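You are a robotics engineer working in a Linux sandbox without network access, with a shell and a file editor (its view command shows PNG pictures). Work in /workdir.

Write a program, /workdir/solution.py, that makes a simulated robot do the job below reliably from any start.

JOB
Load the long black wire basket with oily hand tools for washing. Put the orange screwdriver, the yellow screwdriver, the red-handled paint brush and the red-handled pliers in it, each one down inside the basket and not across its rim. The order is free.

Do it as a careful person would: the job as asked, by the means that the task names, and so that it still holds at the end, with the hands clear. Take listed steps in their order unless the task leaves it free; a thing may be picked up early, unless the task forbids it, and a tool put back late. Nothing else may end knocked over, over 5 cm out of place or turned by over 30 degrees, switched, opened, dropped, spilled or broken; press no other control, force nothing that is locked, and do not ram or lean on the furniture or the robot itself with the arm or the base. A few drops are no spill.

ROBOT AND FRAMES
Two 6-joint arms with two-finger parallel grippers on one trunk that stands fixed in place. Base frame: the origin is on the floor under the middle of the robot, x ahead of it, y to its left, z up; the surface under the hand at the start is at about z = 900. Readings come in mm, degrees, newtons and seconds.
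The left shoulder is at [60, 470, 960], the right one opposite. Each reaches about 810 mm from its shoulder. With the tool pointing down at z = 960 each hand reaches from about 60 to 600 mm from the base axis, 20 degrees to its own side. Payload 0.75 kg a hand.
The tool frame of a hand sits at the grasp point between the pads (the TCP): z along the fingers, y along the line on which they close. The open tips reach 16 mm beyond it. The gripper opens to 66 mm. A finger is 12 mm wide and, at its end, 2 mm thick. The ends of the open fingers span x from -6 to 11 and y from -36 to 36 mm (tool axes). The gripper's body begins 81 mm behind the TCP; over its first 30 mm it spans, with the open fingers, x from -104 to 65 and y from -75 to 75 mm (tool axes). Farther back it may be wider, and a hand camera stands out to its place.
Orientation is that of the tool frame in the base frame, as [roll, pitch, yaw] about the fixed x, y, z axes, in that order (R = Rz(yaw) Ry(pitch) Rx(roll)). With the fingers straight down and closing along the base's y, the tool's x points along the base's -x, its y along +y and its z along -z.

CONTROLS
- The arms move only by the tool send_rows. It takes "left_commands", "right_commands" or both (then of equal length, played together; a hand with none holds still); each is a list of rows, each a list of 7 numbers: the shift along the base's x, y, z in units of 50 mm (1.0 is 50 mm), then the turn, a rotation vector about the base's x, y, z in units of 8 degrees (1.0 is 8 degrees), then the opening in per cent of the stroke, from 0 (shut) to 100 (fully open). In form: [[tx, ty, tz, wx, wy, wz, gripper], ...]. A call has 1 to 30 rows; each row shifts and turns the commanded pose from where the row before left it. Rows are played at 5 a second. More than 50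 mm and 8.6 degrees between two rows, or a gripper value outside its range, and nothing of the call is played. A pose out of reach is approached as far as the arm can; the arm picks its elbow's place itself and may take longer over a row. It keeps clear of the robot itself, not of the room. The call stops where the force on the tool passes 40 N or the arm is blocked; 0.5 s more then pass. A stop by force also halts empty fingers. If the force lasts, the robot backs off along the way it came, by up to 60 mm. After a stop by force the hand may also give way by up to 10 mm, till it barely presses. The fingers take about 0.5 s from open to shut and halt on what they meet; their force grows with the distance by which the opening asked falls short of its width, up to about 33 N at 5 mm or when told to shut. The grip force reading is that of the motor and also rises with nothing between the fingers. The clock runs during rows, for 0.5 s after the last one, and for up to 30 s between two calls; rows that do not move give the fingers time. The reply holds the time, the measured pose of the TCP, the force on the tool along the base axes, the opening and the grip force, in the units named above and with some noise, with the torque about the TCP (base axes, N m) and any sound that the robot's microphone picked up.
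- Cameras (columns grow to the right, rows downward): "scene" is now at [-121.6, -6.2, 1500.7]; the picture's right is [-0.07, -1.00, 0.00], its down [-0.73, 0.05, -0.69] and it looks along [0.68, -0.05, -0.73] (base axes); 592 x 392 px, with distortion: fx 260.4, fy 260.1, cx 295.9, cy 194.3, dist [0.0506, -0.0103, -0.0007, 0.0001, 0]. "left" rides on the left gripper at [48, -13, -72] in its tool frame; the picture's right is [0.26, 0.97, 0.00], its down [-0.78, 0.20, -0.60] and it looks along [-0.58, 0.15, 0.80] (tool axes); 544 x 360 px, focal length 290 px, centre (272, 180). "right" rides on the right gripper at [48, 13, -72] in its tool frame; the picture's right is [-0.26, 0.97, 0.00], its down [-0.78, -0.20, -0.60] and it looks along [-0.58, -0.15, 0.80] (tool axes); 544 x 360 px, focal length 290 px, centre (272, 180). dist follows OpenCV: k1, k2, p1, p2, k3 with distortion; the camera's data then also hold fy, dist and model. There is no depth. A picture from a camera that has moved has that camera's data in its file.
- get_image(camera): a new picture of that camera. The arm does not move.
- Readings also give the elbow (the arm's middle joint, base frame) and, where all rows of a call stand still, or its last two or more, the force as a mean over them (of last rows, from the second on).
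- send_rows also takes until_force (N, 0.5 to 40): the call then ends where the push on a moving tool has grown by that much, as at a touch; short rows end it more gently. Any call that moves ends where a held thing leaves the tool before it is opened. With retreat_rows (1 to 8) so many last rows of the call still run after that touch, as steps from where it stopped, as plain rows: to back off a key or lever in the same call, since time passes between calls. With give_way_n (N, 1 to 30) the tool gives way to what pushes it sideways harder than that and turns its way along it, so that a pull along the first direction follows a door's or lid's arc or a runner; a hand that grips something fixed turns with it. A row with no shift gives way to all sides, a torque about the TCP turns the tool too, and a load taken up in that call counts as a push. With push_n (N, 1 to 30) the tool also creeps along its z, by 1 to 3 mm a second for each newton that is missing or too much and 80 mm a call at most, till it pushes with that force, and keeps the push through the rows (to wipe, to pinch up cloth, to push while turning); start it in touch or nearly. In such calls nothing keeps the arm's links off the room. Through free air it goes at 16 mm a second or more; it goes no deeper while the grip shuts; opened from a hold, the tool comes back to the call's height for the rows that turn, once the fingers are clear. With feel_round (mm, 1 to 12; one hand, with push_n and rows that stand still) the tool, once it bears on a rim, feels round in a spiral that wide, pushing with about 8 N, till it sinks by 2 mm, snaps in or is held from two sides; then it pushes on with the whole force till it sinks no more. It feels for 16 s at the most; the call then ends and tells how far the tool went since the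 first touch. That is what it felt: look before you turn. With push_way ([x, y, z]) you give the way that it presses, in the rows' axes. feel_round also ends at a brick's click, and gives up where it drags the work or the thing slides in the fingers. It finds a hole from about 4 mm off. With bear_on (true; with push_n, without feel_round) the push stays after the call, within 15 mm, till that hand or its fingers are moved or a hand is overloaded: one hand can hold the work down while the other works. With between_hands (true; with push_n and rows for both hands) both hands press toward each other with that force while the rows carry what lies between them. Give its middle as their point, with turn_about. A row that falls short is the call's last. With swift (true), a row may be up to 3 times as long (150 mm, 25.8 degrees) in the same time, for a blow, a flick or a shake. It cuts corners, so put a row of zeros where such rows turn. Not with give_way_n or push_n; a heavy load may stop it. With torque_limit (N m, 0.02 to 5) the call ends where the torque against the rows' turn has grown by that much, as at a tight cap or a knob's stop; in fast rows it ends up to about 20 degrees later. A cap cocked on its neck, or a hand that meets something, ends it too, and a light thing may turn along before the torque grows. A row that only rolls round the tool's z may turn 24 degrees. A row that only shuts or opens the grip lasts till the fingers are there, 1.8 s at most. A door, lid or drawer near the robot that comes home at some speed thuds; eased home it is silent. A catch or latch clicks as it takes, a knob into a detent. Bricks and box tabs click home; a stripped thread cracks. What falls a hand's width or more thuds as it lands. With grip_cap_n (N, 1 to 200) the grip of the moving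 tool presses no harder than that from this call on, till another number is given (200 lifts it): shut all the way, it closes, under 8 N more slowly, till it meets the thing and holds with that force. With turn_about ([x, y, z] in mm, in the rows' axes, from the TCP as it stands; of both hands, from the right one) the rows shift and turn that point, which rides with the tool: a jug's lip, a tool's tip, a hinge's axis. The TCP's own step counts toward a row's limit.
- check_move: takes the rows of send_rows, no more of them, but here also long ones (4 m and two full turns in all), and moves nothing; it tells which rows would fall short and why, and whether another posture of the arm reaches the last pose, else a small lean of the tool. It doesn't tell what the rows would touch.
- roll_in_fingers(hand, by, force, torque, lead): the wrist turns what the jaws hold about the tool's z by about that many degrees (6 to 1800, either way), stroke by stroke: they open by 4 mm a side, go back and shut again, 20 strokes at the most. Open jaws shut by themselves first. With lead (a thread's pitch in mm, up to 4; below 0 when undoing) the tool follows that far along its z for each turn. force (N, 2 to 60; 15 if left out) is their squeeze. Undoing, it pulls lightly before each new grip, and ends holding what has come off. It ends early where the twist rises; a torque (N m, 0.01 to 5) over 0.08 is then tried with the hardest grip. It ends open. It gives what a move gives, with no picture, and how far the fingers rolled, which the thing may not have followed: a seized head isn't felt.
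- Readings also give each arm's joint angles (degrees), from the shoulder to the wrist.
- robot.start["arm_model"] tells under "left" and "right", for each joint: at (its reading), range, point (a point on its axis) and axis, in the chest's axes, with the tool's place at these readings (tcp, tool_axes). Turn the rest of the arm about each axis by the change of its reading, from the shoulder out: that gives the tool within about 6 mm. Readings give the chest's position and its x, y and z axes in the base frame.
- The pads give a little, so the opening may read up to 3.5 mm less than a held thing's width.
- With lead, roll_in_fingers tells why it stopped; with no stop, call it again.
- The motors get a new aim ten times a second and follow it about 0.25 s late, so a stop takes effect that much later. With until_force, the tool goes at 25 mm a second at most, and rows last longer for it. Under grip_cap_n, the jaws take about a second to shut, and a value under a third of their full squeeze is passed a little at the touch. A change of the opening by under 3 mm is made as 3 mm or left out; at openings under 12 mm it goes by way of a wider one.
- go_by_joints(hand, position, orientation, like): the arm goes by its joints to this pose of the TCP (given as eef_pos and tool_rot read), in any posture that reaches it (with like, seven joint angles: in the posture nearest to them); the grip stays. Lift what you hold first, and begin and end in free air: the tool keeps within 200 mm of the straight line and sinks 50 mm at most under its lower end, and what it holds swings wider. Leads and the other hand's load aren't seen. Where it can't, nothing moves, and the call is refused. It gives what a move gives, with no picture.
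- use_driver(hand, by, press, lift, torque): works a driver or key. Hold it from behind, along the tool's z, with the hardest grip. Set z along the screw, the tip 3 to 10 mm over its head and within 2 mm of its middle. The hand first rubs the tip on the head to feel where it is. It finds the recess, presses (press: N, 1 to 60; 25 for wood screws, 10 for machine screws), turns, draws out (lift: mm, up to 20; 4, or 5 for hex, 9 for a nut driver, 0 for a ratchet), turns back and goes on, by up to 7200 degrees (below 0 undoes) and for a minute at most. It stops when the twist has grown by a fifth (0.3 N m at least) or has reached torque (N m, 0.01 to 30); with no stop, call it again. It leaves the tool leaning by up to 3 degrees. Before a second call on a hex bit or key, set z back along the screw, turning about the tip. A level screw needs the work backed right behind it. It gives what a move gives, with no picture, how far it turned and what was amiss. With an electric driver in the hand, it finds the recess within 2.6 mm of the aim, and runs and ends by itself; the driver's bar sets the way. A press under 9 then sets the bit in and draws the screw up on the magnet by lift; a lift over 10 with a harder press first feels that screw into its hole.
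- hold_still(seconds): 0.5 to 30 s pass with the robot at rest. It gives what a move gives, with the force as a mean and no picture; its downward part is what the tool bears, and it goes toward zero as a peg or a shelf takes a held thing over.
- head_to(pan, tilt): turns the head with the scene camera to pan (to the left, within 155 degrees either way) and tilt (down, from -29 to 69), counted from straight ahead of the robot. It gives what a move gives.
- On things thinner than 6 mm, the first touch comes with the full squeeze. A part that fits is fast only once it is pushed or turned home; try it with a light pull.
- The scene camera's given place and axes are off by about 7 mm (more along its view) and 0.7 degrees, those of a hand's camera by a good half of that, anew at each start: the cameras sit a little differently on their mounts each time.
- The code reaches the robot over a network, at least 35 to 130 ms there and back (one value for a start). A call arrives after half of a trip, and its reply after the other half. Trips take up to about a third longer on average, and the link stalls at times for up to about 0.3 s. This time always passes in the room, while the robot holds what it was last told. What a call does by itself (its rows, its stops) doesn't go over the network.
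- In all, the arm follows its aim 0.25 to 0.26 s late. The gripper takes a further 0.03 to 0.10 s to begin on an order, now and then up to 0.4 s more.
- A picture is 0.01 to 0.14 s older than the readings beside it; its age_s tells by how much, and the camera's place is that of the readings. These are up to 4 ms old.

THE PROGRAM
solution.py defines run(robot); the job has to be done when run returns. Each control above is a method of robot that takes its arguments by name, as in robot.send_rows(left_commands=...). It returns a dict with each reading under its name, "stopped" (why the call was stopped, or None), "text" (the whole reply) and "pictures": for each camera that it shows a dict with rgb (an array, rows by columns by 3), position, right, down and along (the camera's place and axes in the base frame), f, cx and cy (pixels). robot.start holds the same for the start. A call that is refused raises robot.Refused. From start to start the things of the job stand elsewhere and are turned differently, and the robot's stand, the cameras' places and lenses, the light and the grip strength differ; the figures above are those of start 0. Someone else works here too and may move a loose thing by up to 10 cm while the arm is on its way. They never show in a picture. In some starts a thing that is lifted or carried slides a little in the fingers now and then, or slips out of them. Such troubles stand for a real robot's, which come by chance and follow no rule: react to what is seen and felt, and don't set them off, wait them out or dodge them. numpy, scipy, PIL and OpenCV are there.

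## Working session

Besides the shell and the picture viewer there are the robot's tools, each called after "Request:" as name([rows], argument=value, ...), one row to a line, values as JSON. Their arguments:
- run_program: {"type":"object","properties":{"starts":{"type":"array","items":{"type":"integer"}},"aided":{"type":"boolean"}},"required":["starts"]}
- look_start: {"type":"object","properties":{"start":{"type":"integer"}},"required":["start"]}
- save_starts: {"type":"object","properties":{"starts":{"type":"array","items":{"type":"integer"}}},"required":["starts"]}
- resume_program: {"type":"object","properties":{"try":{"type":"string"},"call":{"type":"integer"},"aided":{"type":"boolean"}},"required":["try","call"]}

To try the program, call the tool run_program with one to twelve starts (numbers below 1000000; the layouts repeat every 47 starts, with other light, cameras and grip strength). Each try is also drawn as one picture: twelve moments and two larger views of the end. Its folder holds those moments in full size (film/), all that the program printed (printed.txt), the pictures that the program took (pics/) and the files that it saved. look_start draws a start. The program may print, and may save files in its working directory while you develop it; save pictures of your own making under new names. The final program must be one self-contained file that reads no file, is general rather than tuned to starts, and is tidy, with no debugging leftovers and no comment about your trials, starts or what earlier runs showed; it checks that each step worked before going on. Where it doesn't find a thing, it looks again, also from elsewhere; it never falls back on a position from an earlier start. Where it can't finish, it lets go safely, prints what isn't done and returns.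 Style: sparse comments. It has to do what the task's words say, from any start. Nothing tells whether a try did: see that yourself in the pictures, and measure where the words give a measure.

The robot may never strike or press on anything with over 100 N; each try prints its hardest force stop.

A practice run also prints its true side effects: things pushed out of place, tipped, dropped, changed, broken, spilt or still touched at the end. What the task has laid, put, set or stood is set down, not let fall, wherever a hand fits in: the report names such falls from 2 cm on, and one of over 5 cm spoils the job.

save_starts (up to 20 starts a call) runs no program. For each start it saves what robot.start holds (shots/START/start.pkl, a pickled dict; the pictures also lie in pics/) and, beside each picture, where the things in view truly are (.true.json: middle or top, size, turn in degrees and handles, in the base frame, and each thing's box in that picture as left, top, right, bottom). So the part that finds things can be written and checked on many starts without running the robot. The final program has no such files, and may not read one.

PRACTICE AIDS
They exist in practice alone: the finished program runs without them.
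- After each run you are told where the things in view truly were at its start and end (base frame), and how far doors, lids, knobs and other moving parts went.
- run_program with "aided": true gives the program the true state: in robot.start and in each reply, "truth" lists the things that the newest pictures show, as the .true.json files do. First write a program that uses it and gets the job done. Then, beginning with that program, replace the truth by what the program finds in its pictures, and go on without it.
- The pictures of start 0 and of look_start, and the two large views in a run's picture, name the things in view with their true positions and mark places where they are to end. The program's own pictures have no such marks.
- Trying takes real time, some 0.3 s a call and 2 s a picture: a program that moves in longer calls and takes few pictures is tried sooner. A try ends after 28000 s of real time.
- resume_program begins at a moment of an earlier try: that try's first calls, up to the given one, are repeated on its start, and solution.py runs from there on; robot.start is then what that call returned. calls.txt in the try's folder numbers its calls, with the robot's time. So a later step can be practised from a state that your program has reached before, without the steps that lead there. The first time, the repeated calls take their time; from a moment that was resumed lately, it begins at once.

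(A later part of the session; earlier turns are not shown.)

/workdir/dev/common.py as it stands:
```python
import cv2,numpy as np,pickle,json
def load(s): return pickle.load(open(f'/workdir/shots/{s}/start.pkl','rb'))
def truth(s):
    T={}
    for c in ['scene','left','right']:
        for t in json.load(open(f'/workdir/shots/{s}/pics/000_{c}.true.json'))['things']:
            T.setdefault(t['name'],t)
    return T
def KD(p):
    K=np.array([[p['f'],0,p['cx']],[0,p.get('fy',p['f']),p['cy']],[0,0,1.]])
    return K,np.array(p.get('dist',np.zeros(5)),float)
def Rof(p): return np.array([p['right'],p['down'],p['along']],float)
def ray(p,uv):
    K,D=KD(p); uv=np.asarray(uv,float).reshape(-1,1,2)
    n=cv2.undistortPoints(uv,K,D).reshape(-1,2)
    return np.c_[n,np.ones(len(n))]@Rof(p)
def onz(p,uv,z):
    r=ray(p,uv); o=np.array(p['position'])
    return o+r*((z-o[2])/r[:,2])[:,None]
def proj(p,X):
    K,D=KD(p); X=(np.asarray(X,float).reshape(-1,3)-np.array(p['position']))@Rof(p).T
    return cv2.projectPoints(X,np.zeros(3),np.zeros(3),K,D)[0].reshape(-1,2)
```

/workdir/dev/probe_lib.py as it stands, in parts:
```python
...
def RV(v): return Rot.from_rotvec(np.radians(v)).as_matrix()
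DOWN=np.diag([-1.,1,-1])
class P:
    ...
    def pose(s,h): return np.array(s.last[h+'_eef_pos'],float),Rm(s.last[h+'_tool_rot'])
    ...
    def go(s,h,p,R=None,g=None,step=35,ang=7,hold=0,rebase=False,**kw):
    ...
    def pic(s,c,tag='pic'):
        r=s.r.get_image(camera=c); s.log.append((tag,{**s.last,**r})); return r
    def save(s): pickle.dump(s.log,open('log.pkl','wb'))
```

View /workdir/pics/z.png

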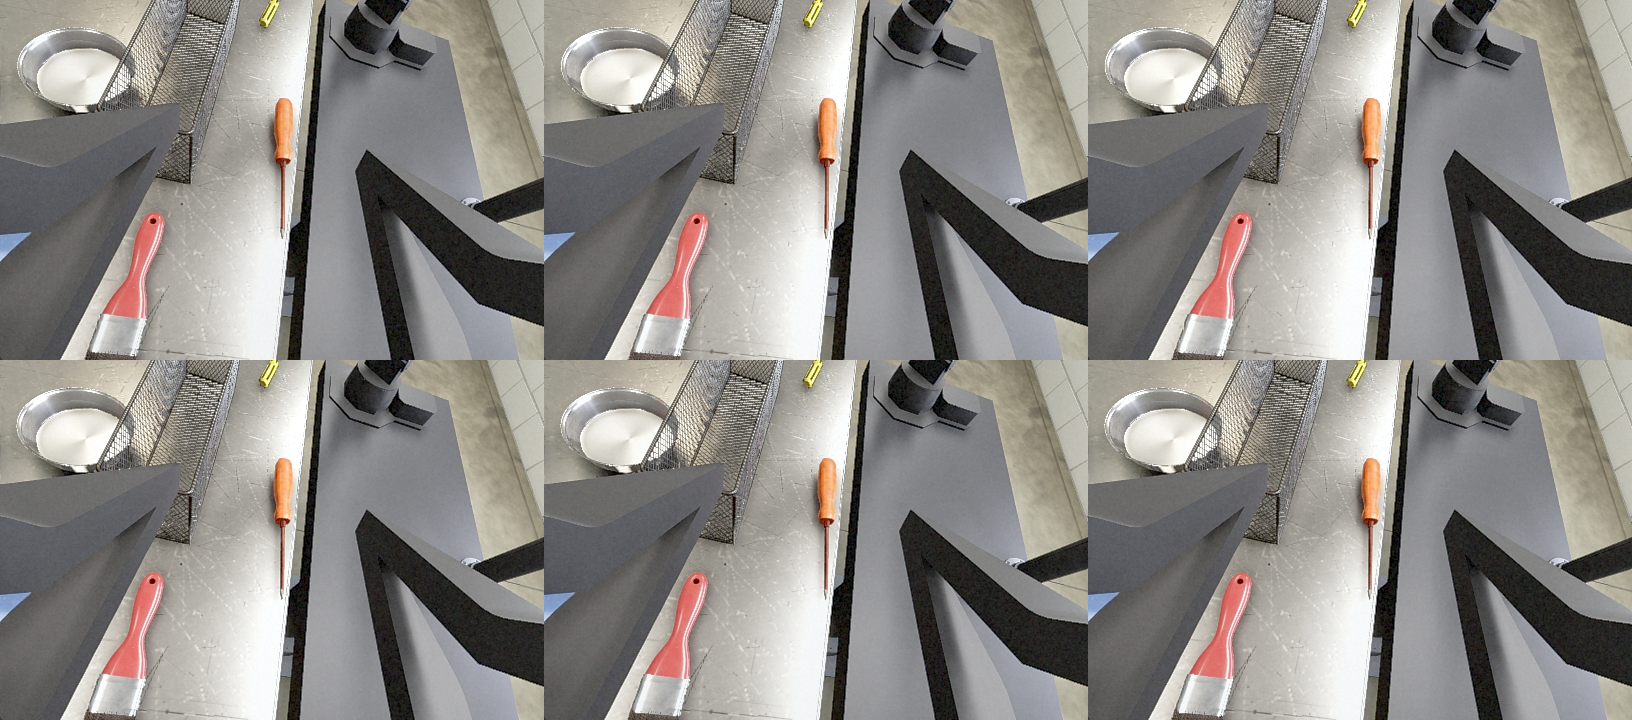

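View /workdir/pics/z2.png

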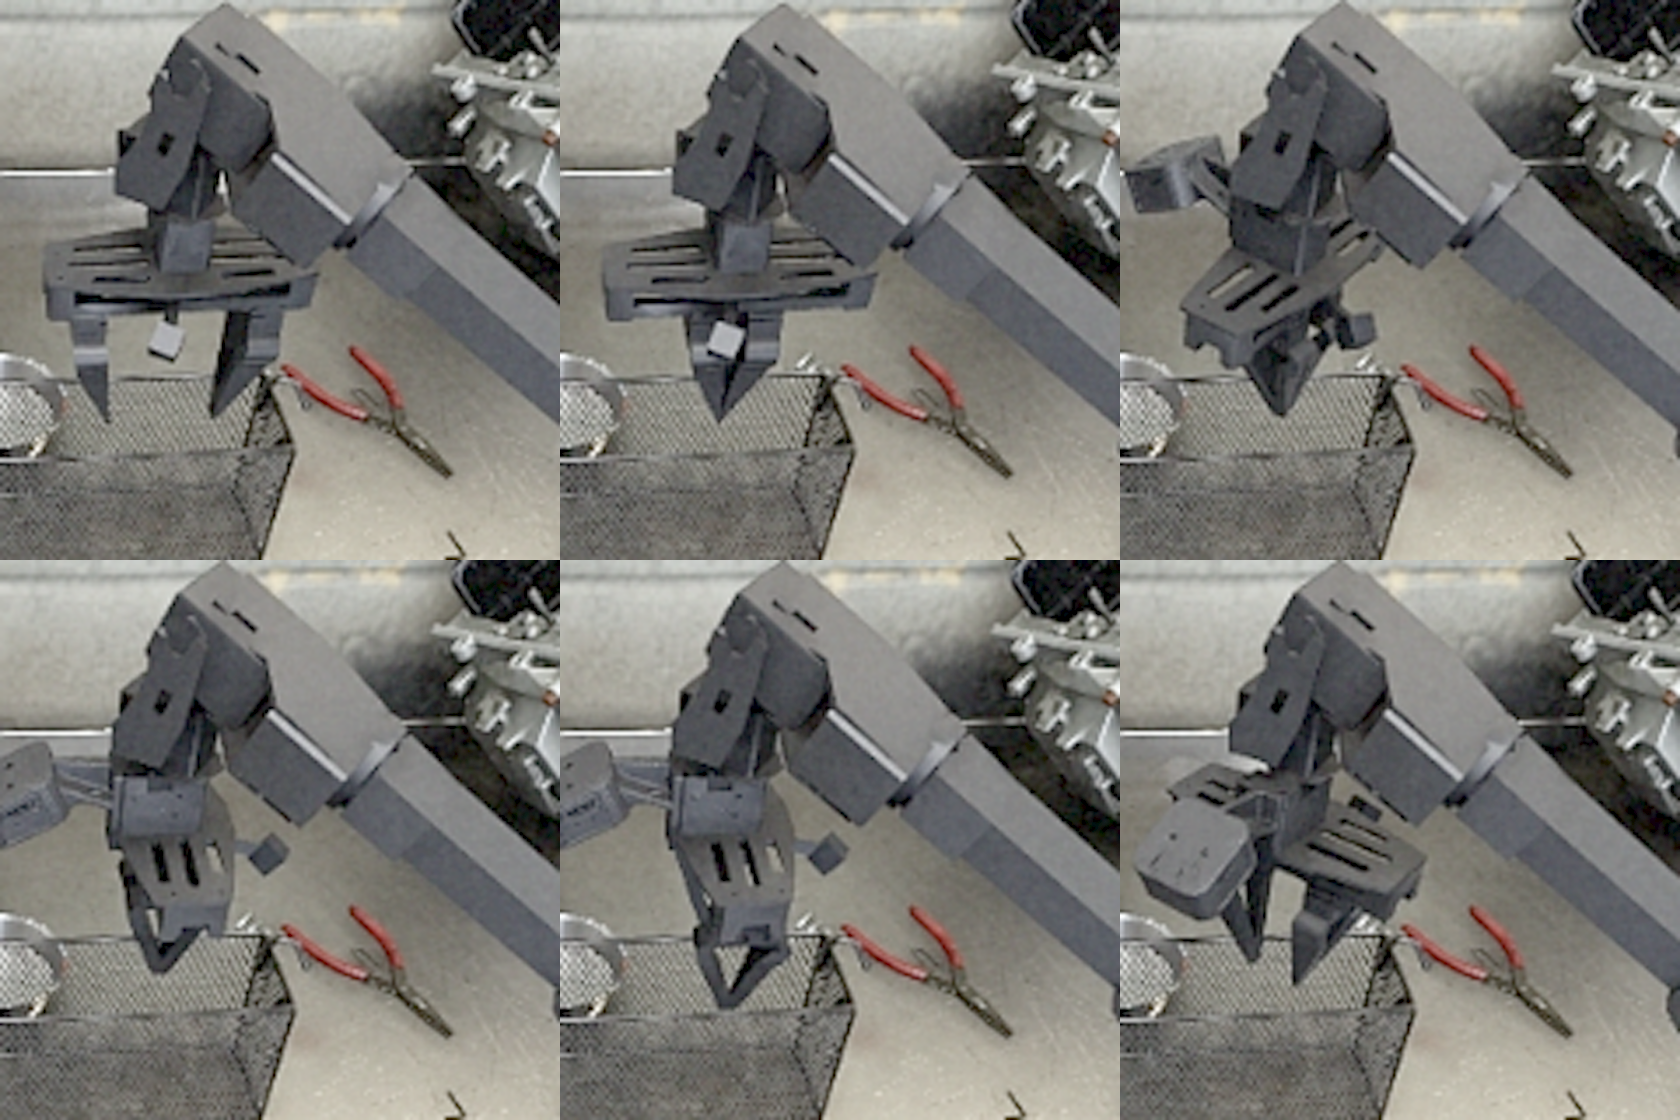

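```bash
cd /workdir; cat dev/probe_lib.py > solution.py; cat >> solution.py <<'E'
def run(robot):
    s=P(robot)
    s.go('left',[330,110,1230],RV([-90,0,0])@RV([0,0,90])@DOWN,g=100)
    s.go('right',[330,-100,1140],DOWN)
    for yaw,g in [(0,100),(90,100),(90,50),(90,0),(170,50),(-90,50)]:
        if yaw==-90: s.go('right',[330,-100,1140],DOWN)
        s.go('right',[330,-100,1140],RV([0,0,yaw])@DOWN,g=g,hold=3)
        s.pic('left'); s.pic('right')
    s.go('left',[300,470,1200],DOWN)
    for p,R in [([400,-200,1120],RV([0,0,90])@DOWN),([440,-200,1120],RV([20,0,0])@RV([0,0,90])@DOWN),([440,-120,1080],RV([20,0,0])@RV([0,0,90])@DOWN),([440,-120,1060],RV([0,0,90])@DOWN),
        ([440,-350,1100],RV([0,0,0])@DOWN),([520,-440,1000],DOWN),([560,-430,960],RV([0,0,30])@DOWN)]:
        s.go('right',p,R,g=100,hold=2); s.pic('right')
    s.pic('scene')
    s.save()
E
```

```text
(no output)
```

Request:
run_program(starts=[0], aided=true)

```text
start 0: the program ran to its end; ended at 54 s after 37 calls; force stops 0; side effects: none; picture: runs/005_start0/film.png
truly, at the start (base frame, mm): orange screwdriver middle [261.0, 33.0, 920.0], turned 96.0 degrees; mesh basket top [445.0, -80.0, 905.0], turned -90.0 degrees; yellow screwdriver middle [323.0, -393.0, 913.0], turned -100.0 degrees; paint brush middle [426.0, 271.0, 908.0], turned 91.0 degrees; ring pliers middle [599.0, -441.0, 906.0], turned 94.0 degrees; hex key middle [404.0, -434.0, 902.0], turned -175.0 degrees; shift solenoid middle [472.0, -660.0, 1011.0], turned -158.0 degrees; shift solenoid middle [486.0, -692.0, 1011.0], turned -158.0 degrees; shift solenoid middle [496.0, -720.0, 1011.0], turned -158.0 degrees; shift solenoid middle [506.0, -751.0, 1011.0], turned -158.0 degrees; valve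 body middle [454.0, -775.0, 1010.0], turned -158.0 degrees; clutch drum middle [421.0, -759.0, 940.0], turned -90.0 degrees; pliers handle middle [609.0, -393.0, 906.0], turned to -0.0 degrees (shut 0.0, open 24.0); shift solenoid middle [518.0, -782.0, 1011.0], turned -158.0 degrees; funnel middle [580.0, 240.0, 962.0], turned -90.0 degrees; spacer sleeve middle [609.0, -323.0, 903.0], turned -90.0 degrees
truly, at the end (base frame, mm): orange screwdriver middle [261.0, 33.0, 920.0], turned 96.0 degrees; mesh basket top [445.0, -80.0, 905.0], turned -90.0 degrees; yellow screwdriver middle [323.0, -393.0, 913.0], turned -100.0 degrees; paint brush middle [426.0, 271.0, 908.0], turned 91.0 degrees; ring pliers middle [599.0, -441.0, 906.0], turned 94.0 degrees; pliers handle middle [609.0, -393.0, 906.0], turned to -0.0 degrees (shut 0.0, open 24.0); spacer sleeve middle [609.0, -323.0, 903.0], turned -90.0 degrees; valve body bolt middle [651.0, -340.0, 904.0], turned 131.0 degrees; valve body bolt middle [658.0, -331.0, 904.0], turned 159.0 degrees; valve body bolt middle [675.0, -319.0, 904.0], turned 133.0 degrees; valve body bolt middle [689.0, -313.0, 904.0], turned 130.0 degrees; shift solenoid middle [472.0, -660.0, 1011.0], turned -158.0 degrees; shift solenoid middle [486.0, -692.0, 1011.0], turned -158.0 degrees; shift solenoid middle [496.0, -720.0, 1011.0], turned -158.0 degrees; shift solenoid middle [506.0, -751.0, 1011.0], turned -158.0 degrees; shift solenoid middle [518.0, -782.0, 1011.0], turned -158.0 degrees
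truly, parts that move: pliers handle turns from 0 (shut) to 24 (open) degrees: -0 at the start, -0 to -0 on the way, -0 at the end; test key slides from 0 (shut) to 2 (open) mm: -0 at the start, -0 to -0 on the way, -0 at the end; tester on key slides from 0 (shut) to 2 (open) mm: -0 at the start, -0 to -0 on the way, -0 at the end
left t 4.2 cmd [ 330.  110. 1230.] err [  5.8  -3.1 -10.4] rot [ 2.5  0.8 -0.4] F [13.6, -5.9, 3.7] open 65.9 0.2 stop None pics []
right t 7.0 cmd [ 330. -100. 1140.] err [-0.6 -2.9 -3.4] rot [-0.6  0.  -0. ] F [-14.8, -20.3, -17.5] open 65.9 0.0 stop None pics []
right t 8.4 cmd [ 330. -100. 1140.] err [-0.1 -2.1 -2.8] rot [-0.6 -0.1 -0. ] F [-14.7, -22.1, -18.6] open 65.9 0.1 stop None pics []
right t 12.5 cmd [ 330. -100. 1140.] err [-0.7  1.  -2.8] rot [0.  0.5 0. ] F [-1.8, -1.3, 0.5] open 65.9 0.1 stop None pics []
right t 14.3 cmd [ 330. -100. 1140.] err [-0.3  1.4 -3.2] rot [0.1 0.5 0. ] F [3.7, 5.9, 7.5] open 33.1 0.0 stop None pics []
right t 16.1 cmd [ 330. -100. 1140.] err [-0.8  0.3 -2.3] rot [-0.1  0.6 -0.1] F [-8.1, -11.3, -6.7] open 0.0 25.7 stop None pics []
right t 20.0 cmd [ 330. -100. 1140.] err [ 1.2  1.9 -4. ] rot [-0.5  1.  -0.2] F [10.2, 11.8, 12.3] open 33.1 0.2 stop None pics []
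right t 25.8 cmd [ 330. -100. 1140.] err [  2.4   2.  -10.4] rot [-1.7  0.6  0.4] F [-9.4, -14.0, -14.8] open 33.1 0.1 stop None pics []
right t 29.7 cmd [ 330. -100. 1140.] err [-0.4  0.4 -2. ] rot [-1.6  0.7  0.4] F [-16.1, -21.1, -18.9] open 33.1 0.0 stop None pics []
left t 34.1 cmd [ 300.  470. 1200.] err [ 1.1 -1.6 -2.3] rot [-0.3  0.8  0.1] F [11.2, -0.5, 12.7] open 65.9 0.0 stop None pics []
right t 40.3 cmd [ 400. -200. 1120.] err [  2.5   5.9 -14.8] rot [-0.7  1.8 -0. ] F [4.5, 3.7, -1.4] open 65.9 0.0 stop None pics []
right t 42.0 cmd [ 440. -200. 1120.] err [  4.    3.3 -15.5] rot [-0.6  2.  -0.1] F [22.2, 12.1, 11.7] open 65.9 0.1 stop None pics []
right t 43.8 cmd [ 440. -120. 1080.] err [-1.2 -2.2 -3.7] rot [ 0.1  0.8 -0.1] F [-13.0, -11.1, -5.5] open 65.9 0.1 stop None pics []
right t 45.5 cmd [ 440. -120. 1060.] err [ 0.  -0.9 -4.3] rot [0.4 0.8 0. ] F [-23.1, -21.6, -14.0] open 65.9 0.0 stop None pics []
right t 49.2 cmd [ 440. -350. 1100.] err [  4.3   3.3 -11. ] rot [-0.7  1.   0.3] F [17.2, 7.0, 7.1] open 65.9 0.1 stop None pics []
right t 51.4 cmd [ 520. -440. 1000.] err [-6.1  3.1 -0.6] rot [-0.3  0.2  0.1] F [-14.5, -1.0, -3.5] open 65.9 0.1 stop None pics []
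right t 53.5 cmd [ 560. -430.  960.] err [-4.6  1.  -4.1] rot [ 0.1  0.5 -0.4] F [-23.1, -2.5, -5.2] open 65.9 0.1 stop None pics []
```

```bash
cd /workdir; python3 - <<'E'
import cv2,numpy as np,pickle
L=pickle.load(open('runs/005_start0/log.pkl','rb'))
g=lambda im:(255*(im/255.)**0.55).astype(np.uint8)
ims=[r['pictures']['left']['rgb'][:,:,::-1] for t,r in L if t=='pic' and 'left' in r['pictures']]
cv2.imwrite('pics/z.png',g(np.vstack([np.hstack(ims[:3]),np.hstack(ims[3:])])))
ims=[r['pictures']['right']['rgb'][:,:,::-1] for t,r in L if t=='pic' and 'right' in r['pictures']]
print(len(ims)); ims=ims[1:]
cv2.imwrite('pics/z2.png',(np.vstack([np.hstack(ims[i:i+3]) for i in (0,3,6,9)])))
E
```

```text
13
```

View /workdir/pics/z.png

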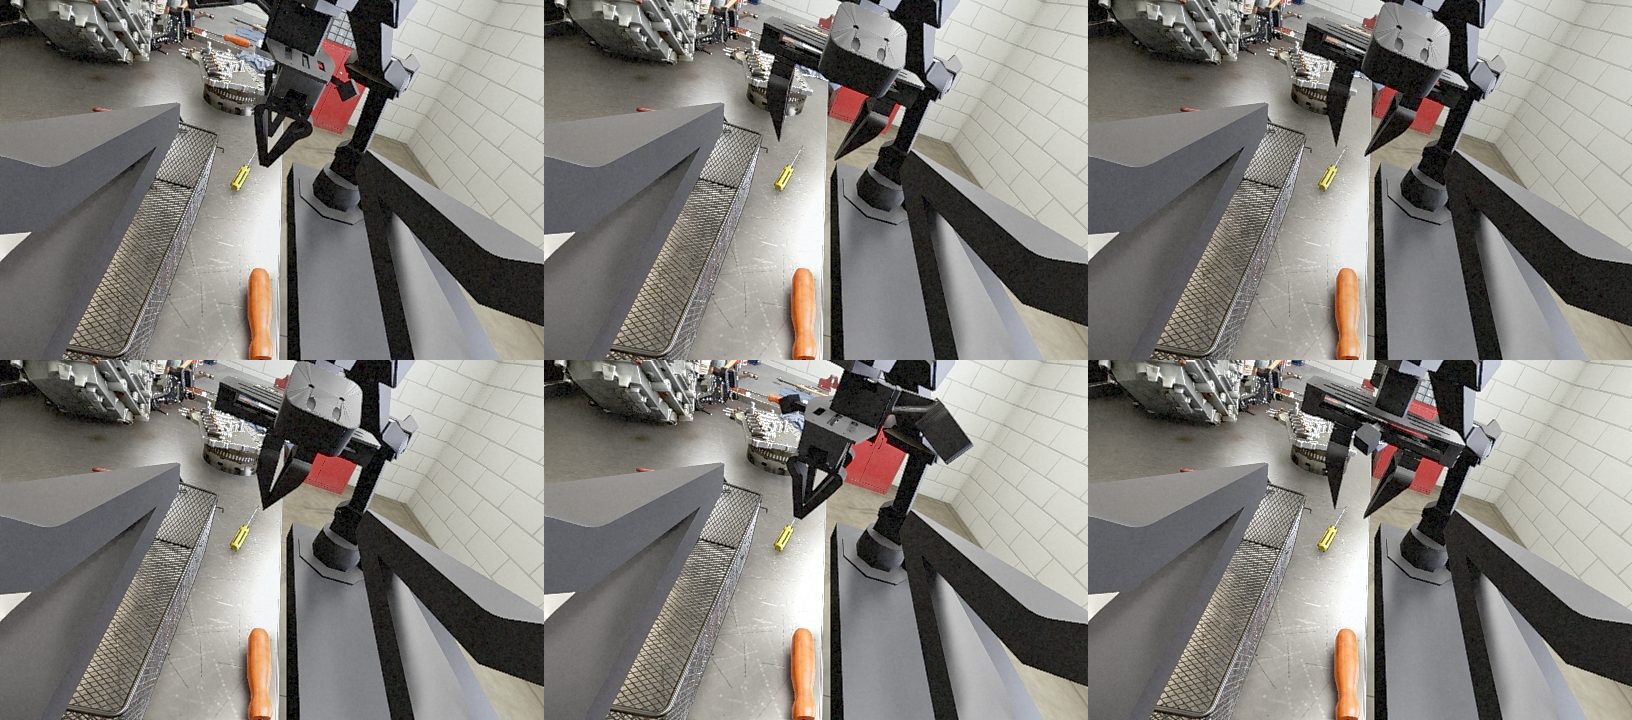

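View /workdir/pics/z2.png

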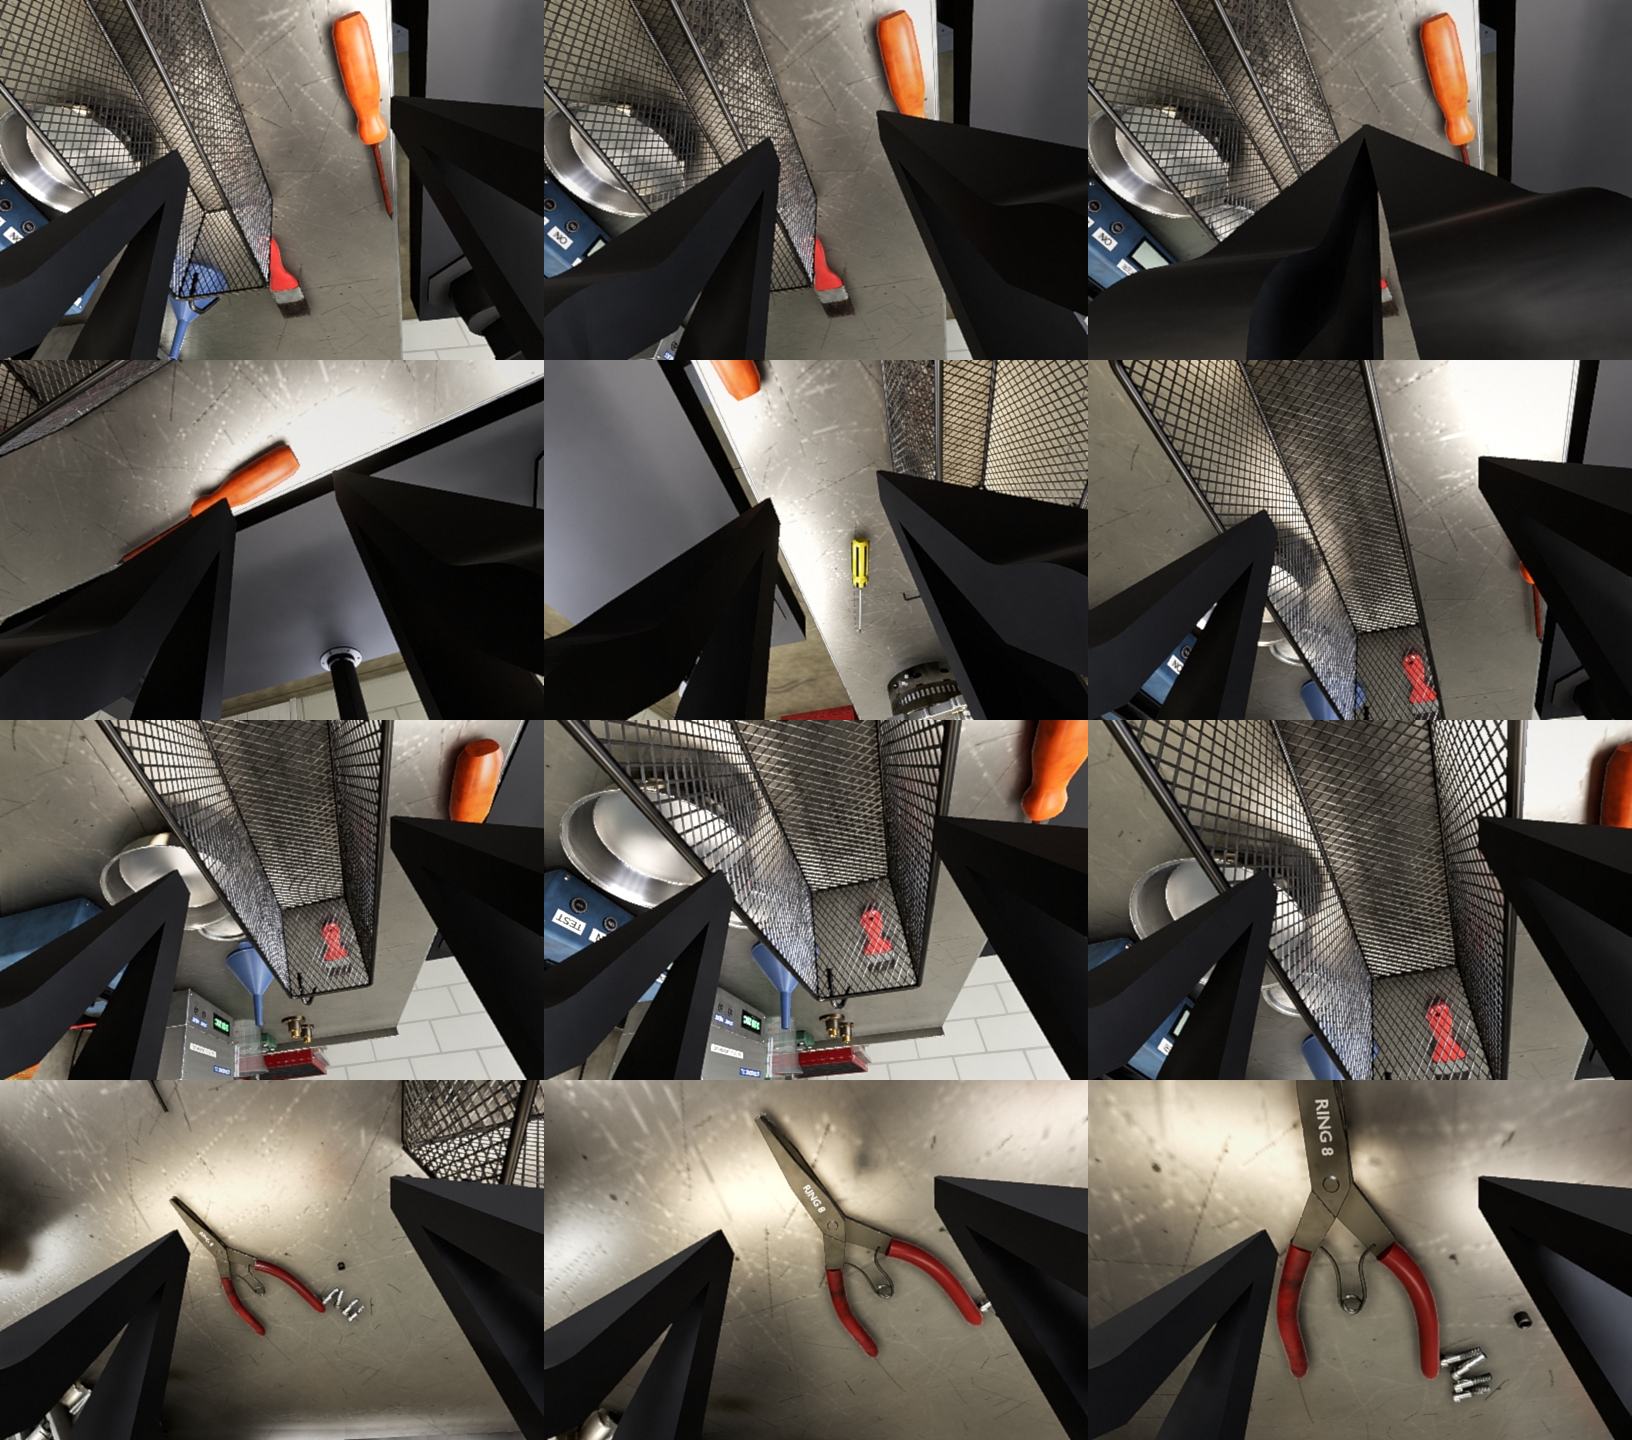

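```bash
cd /workdir; python3 - <<'E'
import sys; sys.path.insert(0,'/workdir/dev')
from common import *
from scipy.spatial.transform import Rotation as Rot
L=pickle.load(open('runs/005_start0/log.pkl','rb'))
g=lambda im:(255*(im/255.)**0.5).astype(np.uint8)
out=[]
P=[r for t,r in L if t=='pic' and 'left' in r['pictures']]
for k,(ax,off) in zip((0,5,2),((0,-33),(1,10),(1,-10))):
    r=P[k];p=r['pictures']['left']
    R=Rot.from_euler('xyz',r['right_tool_rot'],degrees=True).as_matrix();t=np.array(r['right_eef_pos'])
    S=4
    a,z=np.meshgrid(np.arange(-100,100,1/S),np.arange(-150,50,1/S))
    X=np.zeros(a.shape+(3,));X[...,ax]=a;X[...,2]=z;X[...,1-ax]=off if ax==1 else 40
    uv=proj(p,X.reshape(-1,3)@R.T+t).reshape(a.shape+(2,)).astype(np.float32)
    im=g(cv2.remap(p['rgb'][:,:,::-1].copy(),uv[...,0],uv[...,1],cv2.INTER_CUBIC))
    for v in range(0,200,10):
        c=(0,255,255) if v%50==0 else (0,120,0)
        im[v*S,::3]=c; im[::3,v*S]=c
    out.append(im)
cv2.imwrite('pics/z.png',np.hstack(out[:2]))
E
```

```text
(no output)
```

View /workdir/pics/z.png

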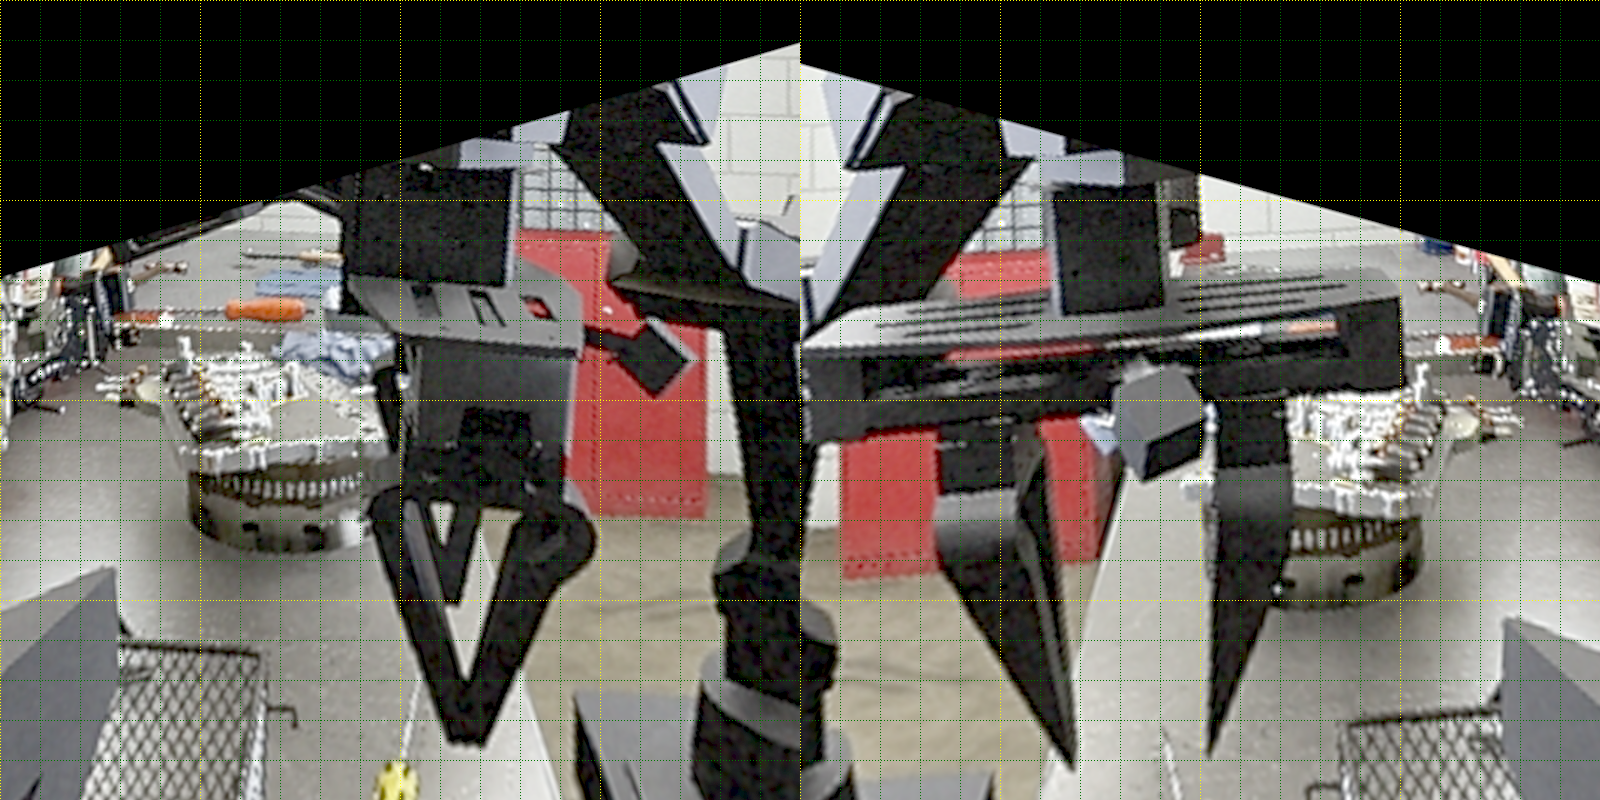

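```bash
cd /workdir; python3 - <<'E'
import sys; sys.path.insert(0,'/workdir/dev')
from common import *
L=pickle.load(open('runs/005_start0/log.pkl','rb'))
P=[r for t,r in L if t=='pic' and 'right' in r['pictures']]
def box(c,l,w,z0,z1):
    C=[np.array([c[0]+a*w/2,c[1]+b*l/2]) for a,b in((-1,-1),(1,-1),(1,1),(-1,1))]
    E=[]
    for i in range(4):
        a,b=C[i],C[(i+1)%4]
        E+=[([*a,z0],[*b,z0]),([*a,z1],[*b,z1]),([*a,z0],[*a,z1])]
    return np.vstack([np.linspace(a,b,100) for a,b in E])
out=[]
for k in (1,8):
    p=P[k]['pictures']['right'];S=3
    im=cv2.resize(p['rgb'][:,:,::-1],None,fx=S,fy=S,interpolation=cv2.INTER_CUBIC)
    im=(255*(im/255.)**0.7).astype(np.uint8)
    X=box((445,-80),366,97,902,1033); X=X[(X-p['position'])@p['along']>20]
    for u in proj(p,X): cv2.circle(im,tuple(int(v) for v in (u+.5)*S),1,(0,255,0),-1)
    cv2.imwrite(f'pics/z{k}.png',im)
E
```

```text
(no output)
```

View /workdir/pics/z8.png

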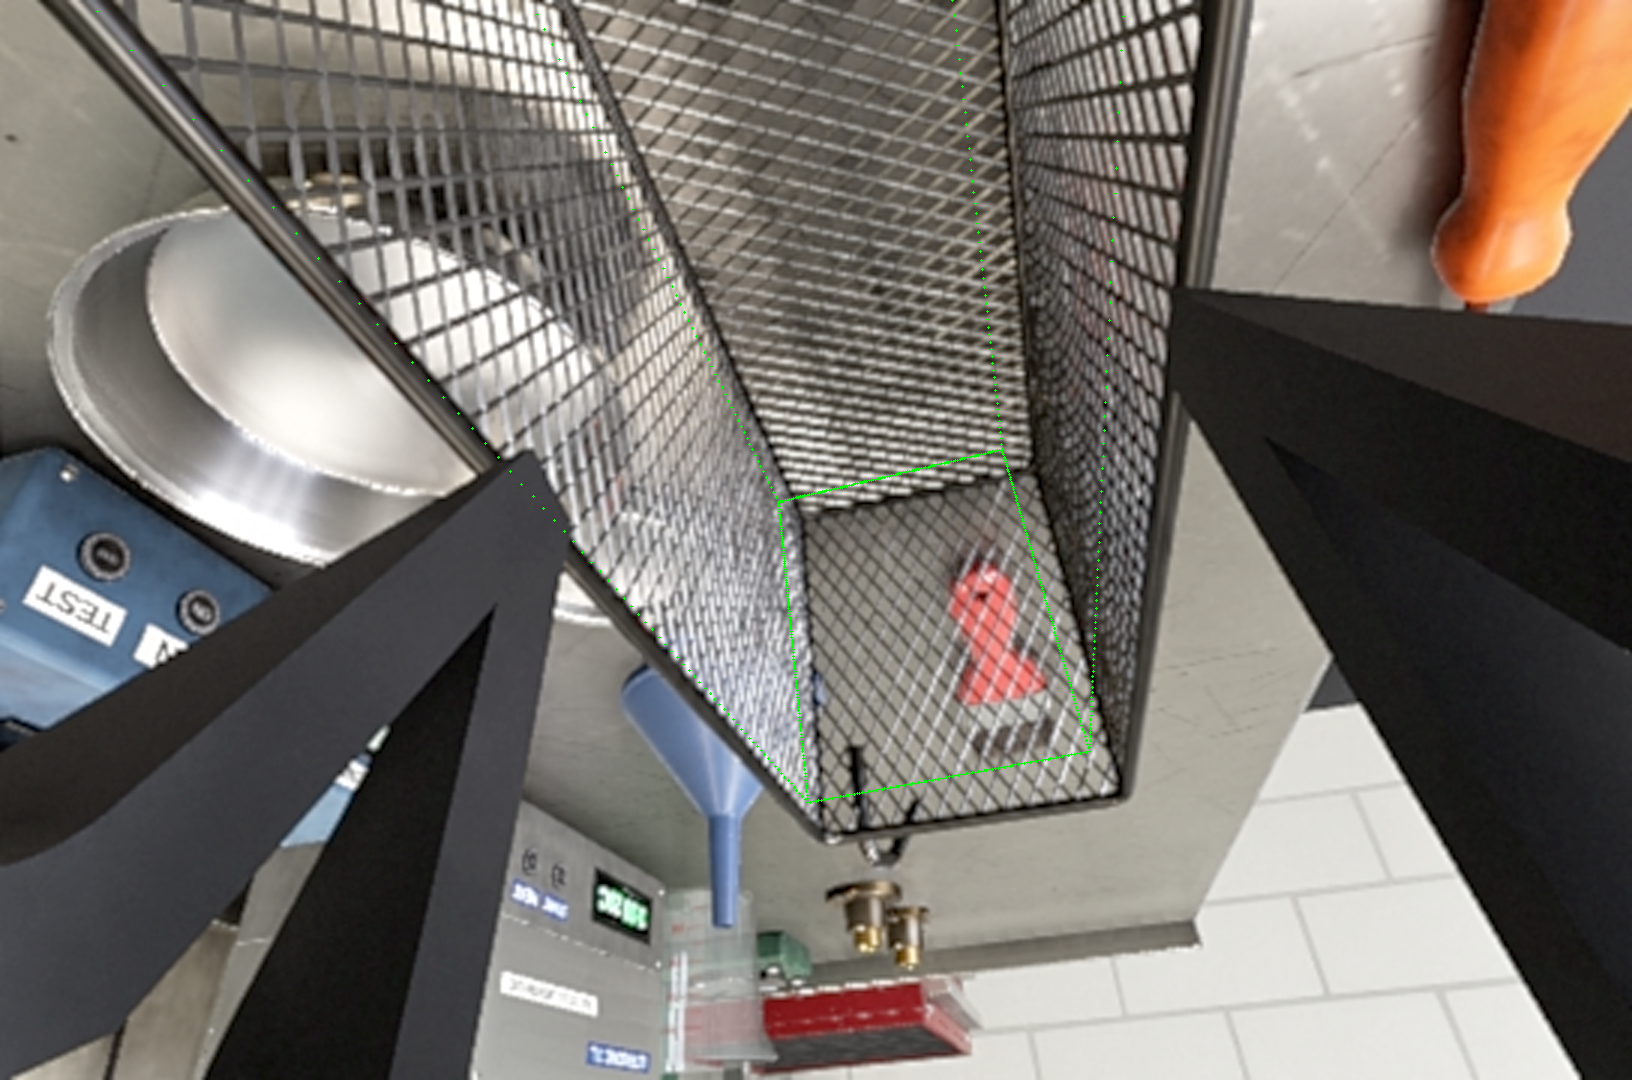

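View /workdir/pics/z1.png

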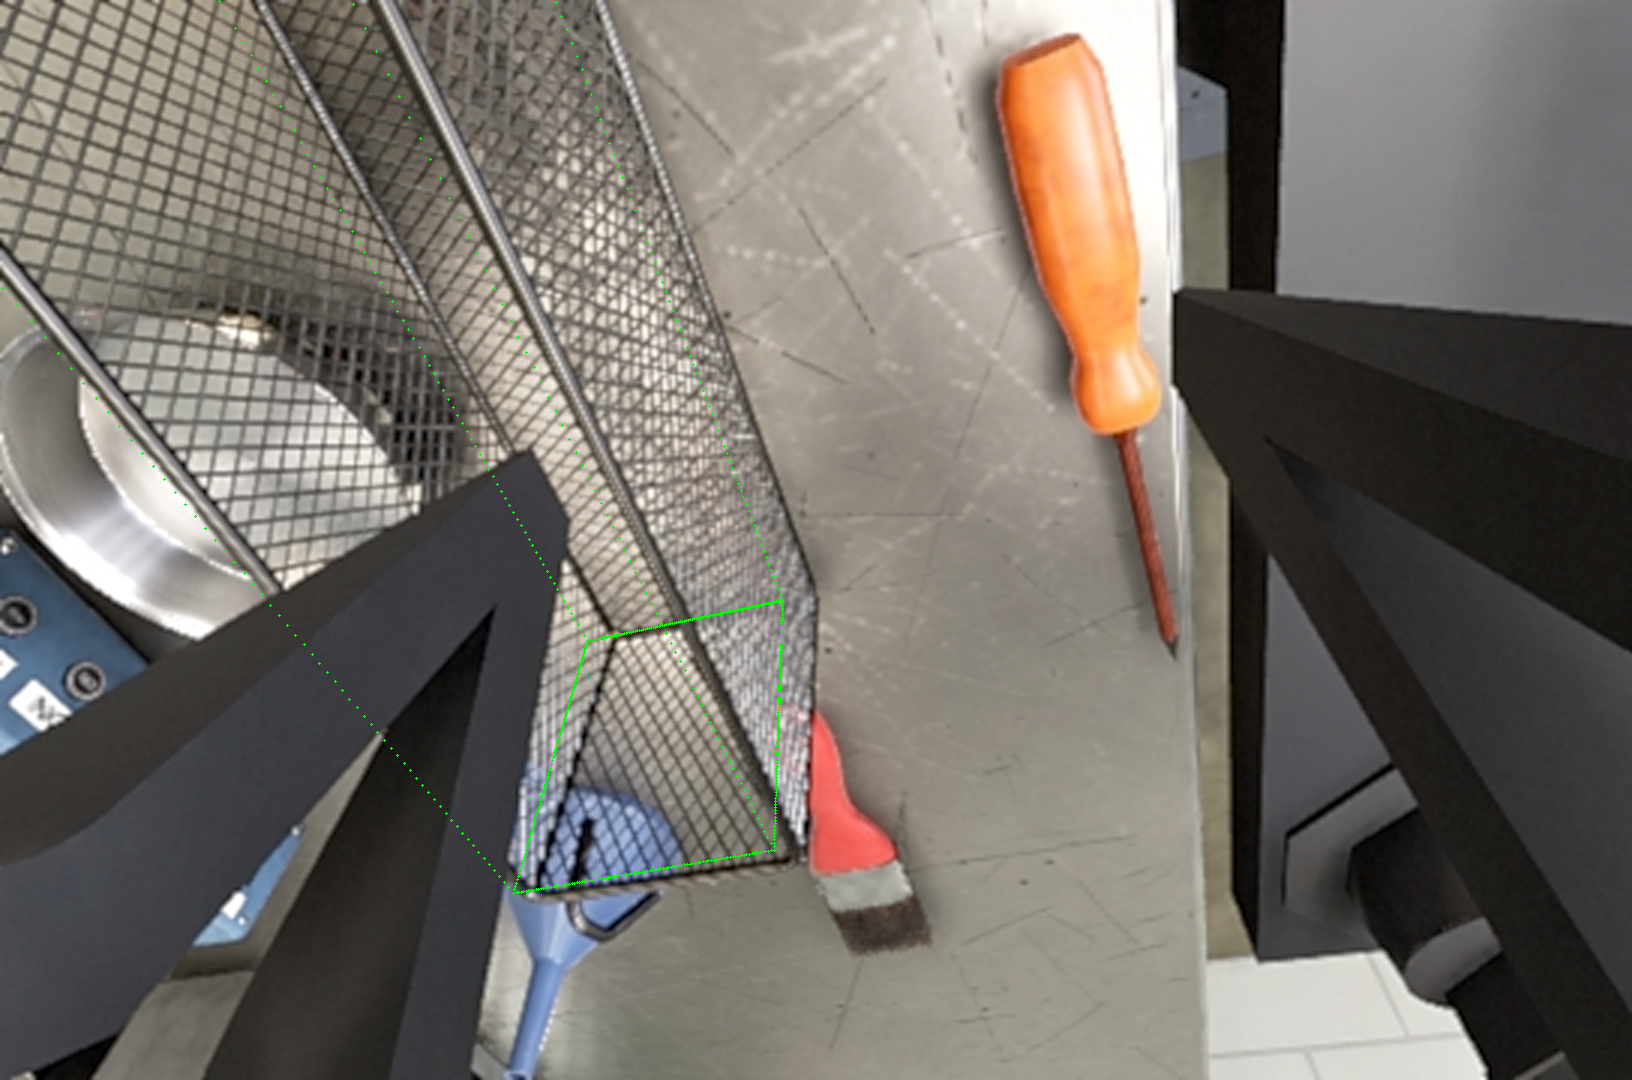

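```bash
cd /workdir; cat >> dev/probe_lib.py <<'E'
    def servo(s,h,p,R,n=3,tol=2.0,**kw):
        p=np.array(p,float)
        s.go(h,p,R,**kw)
        for i in range(n):
            q,Q=s.pose(h)
            if np.linalg.norm(q-p)<tol: break
            s.go(h,s.cmd[h][0]+(p-q),R@Q.T@s.cmd[h][1])
    def shift(s,h,d,**kw): return s.go(h,s.cmd[h][0]+np.array(d,float),**kw)
    def truth(s,n):
        for t in s.last['truth']:
            if t['name']==n: return t
def U(yaw): return np.array([np.cos(np.radians(yaw)),np.sin(np.radians(yaw)),0])
def YAW(y): return RV([0,0,y])@DOWN
E
cat dev/probe_lib.py > solution.py; cat >> solution.py <<'E'
def run(robot):
    s=P(robot)
    h='right'
    t=s.truth('yellow screwdriver'); c=np.array(t['centre']); g=c-U(t['yaw'])*45
    R=YAW(t['yaw']+180)
    s.servo(h,[g[0],g[1],980],R,g=70); s.pic(h)
    s.servo(h,[g[0],g[1],935],R); s.pic(h)
    for i in range(7):
        r=s.shift(h,[0,0,-4],hold=2)
    s.pic(h)
    s.shift(h,[0,0,8]); 
    s.shift(h,[0,0,0],g=0,hold=4); s.pic(h)
    s.go(h,[g[0],g[1],1080]); s.pic(h)
    s.servo(h,[445,-120,1075],RV([10,0,0])@YAW(90)); s.pic(h)
    s.servo(h,[445,-120,1000],YAW(90)); s.pic(h); s.pic('scene'); print(s.truth('yellow screwdriver'))
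    s.shift(h,[0,0,0],g=45,hold=4); print(s.last['text']); s.pic(h)
    s.go(h,[445,-160,1090]); s.pic(h); print(s.truth('yellow screwdriver'))
    s.go(h,[300,-400,1150],DOWN)
    h='left'
    t=s.truth('paint brush'); c=np.array(t['centre']); g=c-U(t['yaw'])*60
    R=YAW(t['yaw']+180)
    s.servo(h,[g[0],g[1],1060],R,g=70); s.pic(h)
    s.servo(h,[g[0],g[1],960],R,g=70); s.pic(h)
    s.servo(h,[g[0],g[1],935],R); s.pic(h)
    r=s.shift(h,[0,0,-30],step=3,until_force=6); print(r['text'])
    s.pic(h)
    s.shift(h,[0,0,0],g=0,hold=4); s.pic(h)
    s.go(h,[g[0],g[1],1000]); s.pic(h);s.pic('scene'); print(s.truth('paint brush'))
    s.save()
E
```

```text
(no output)
```

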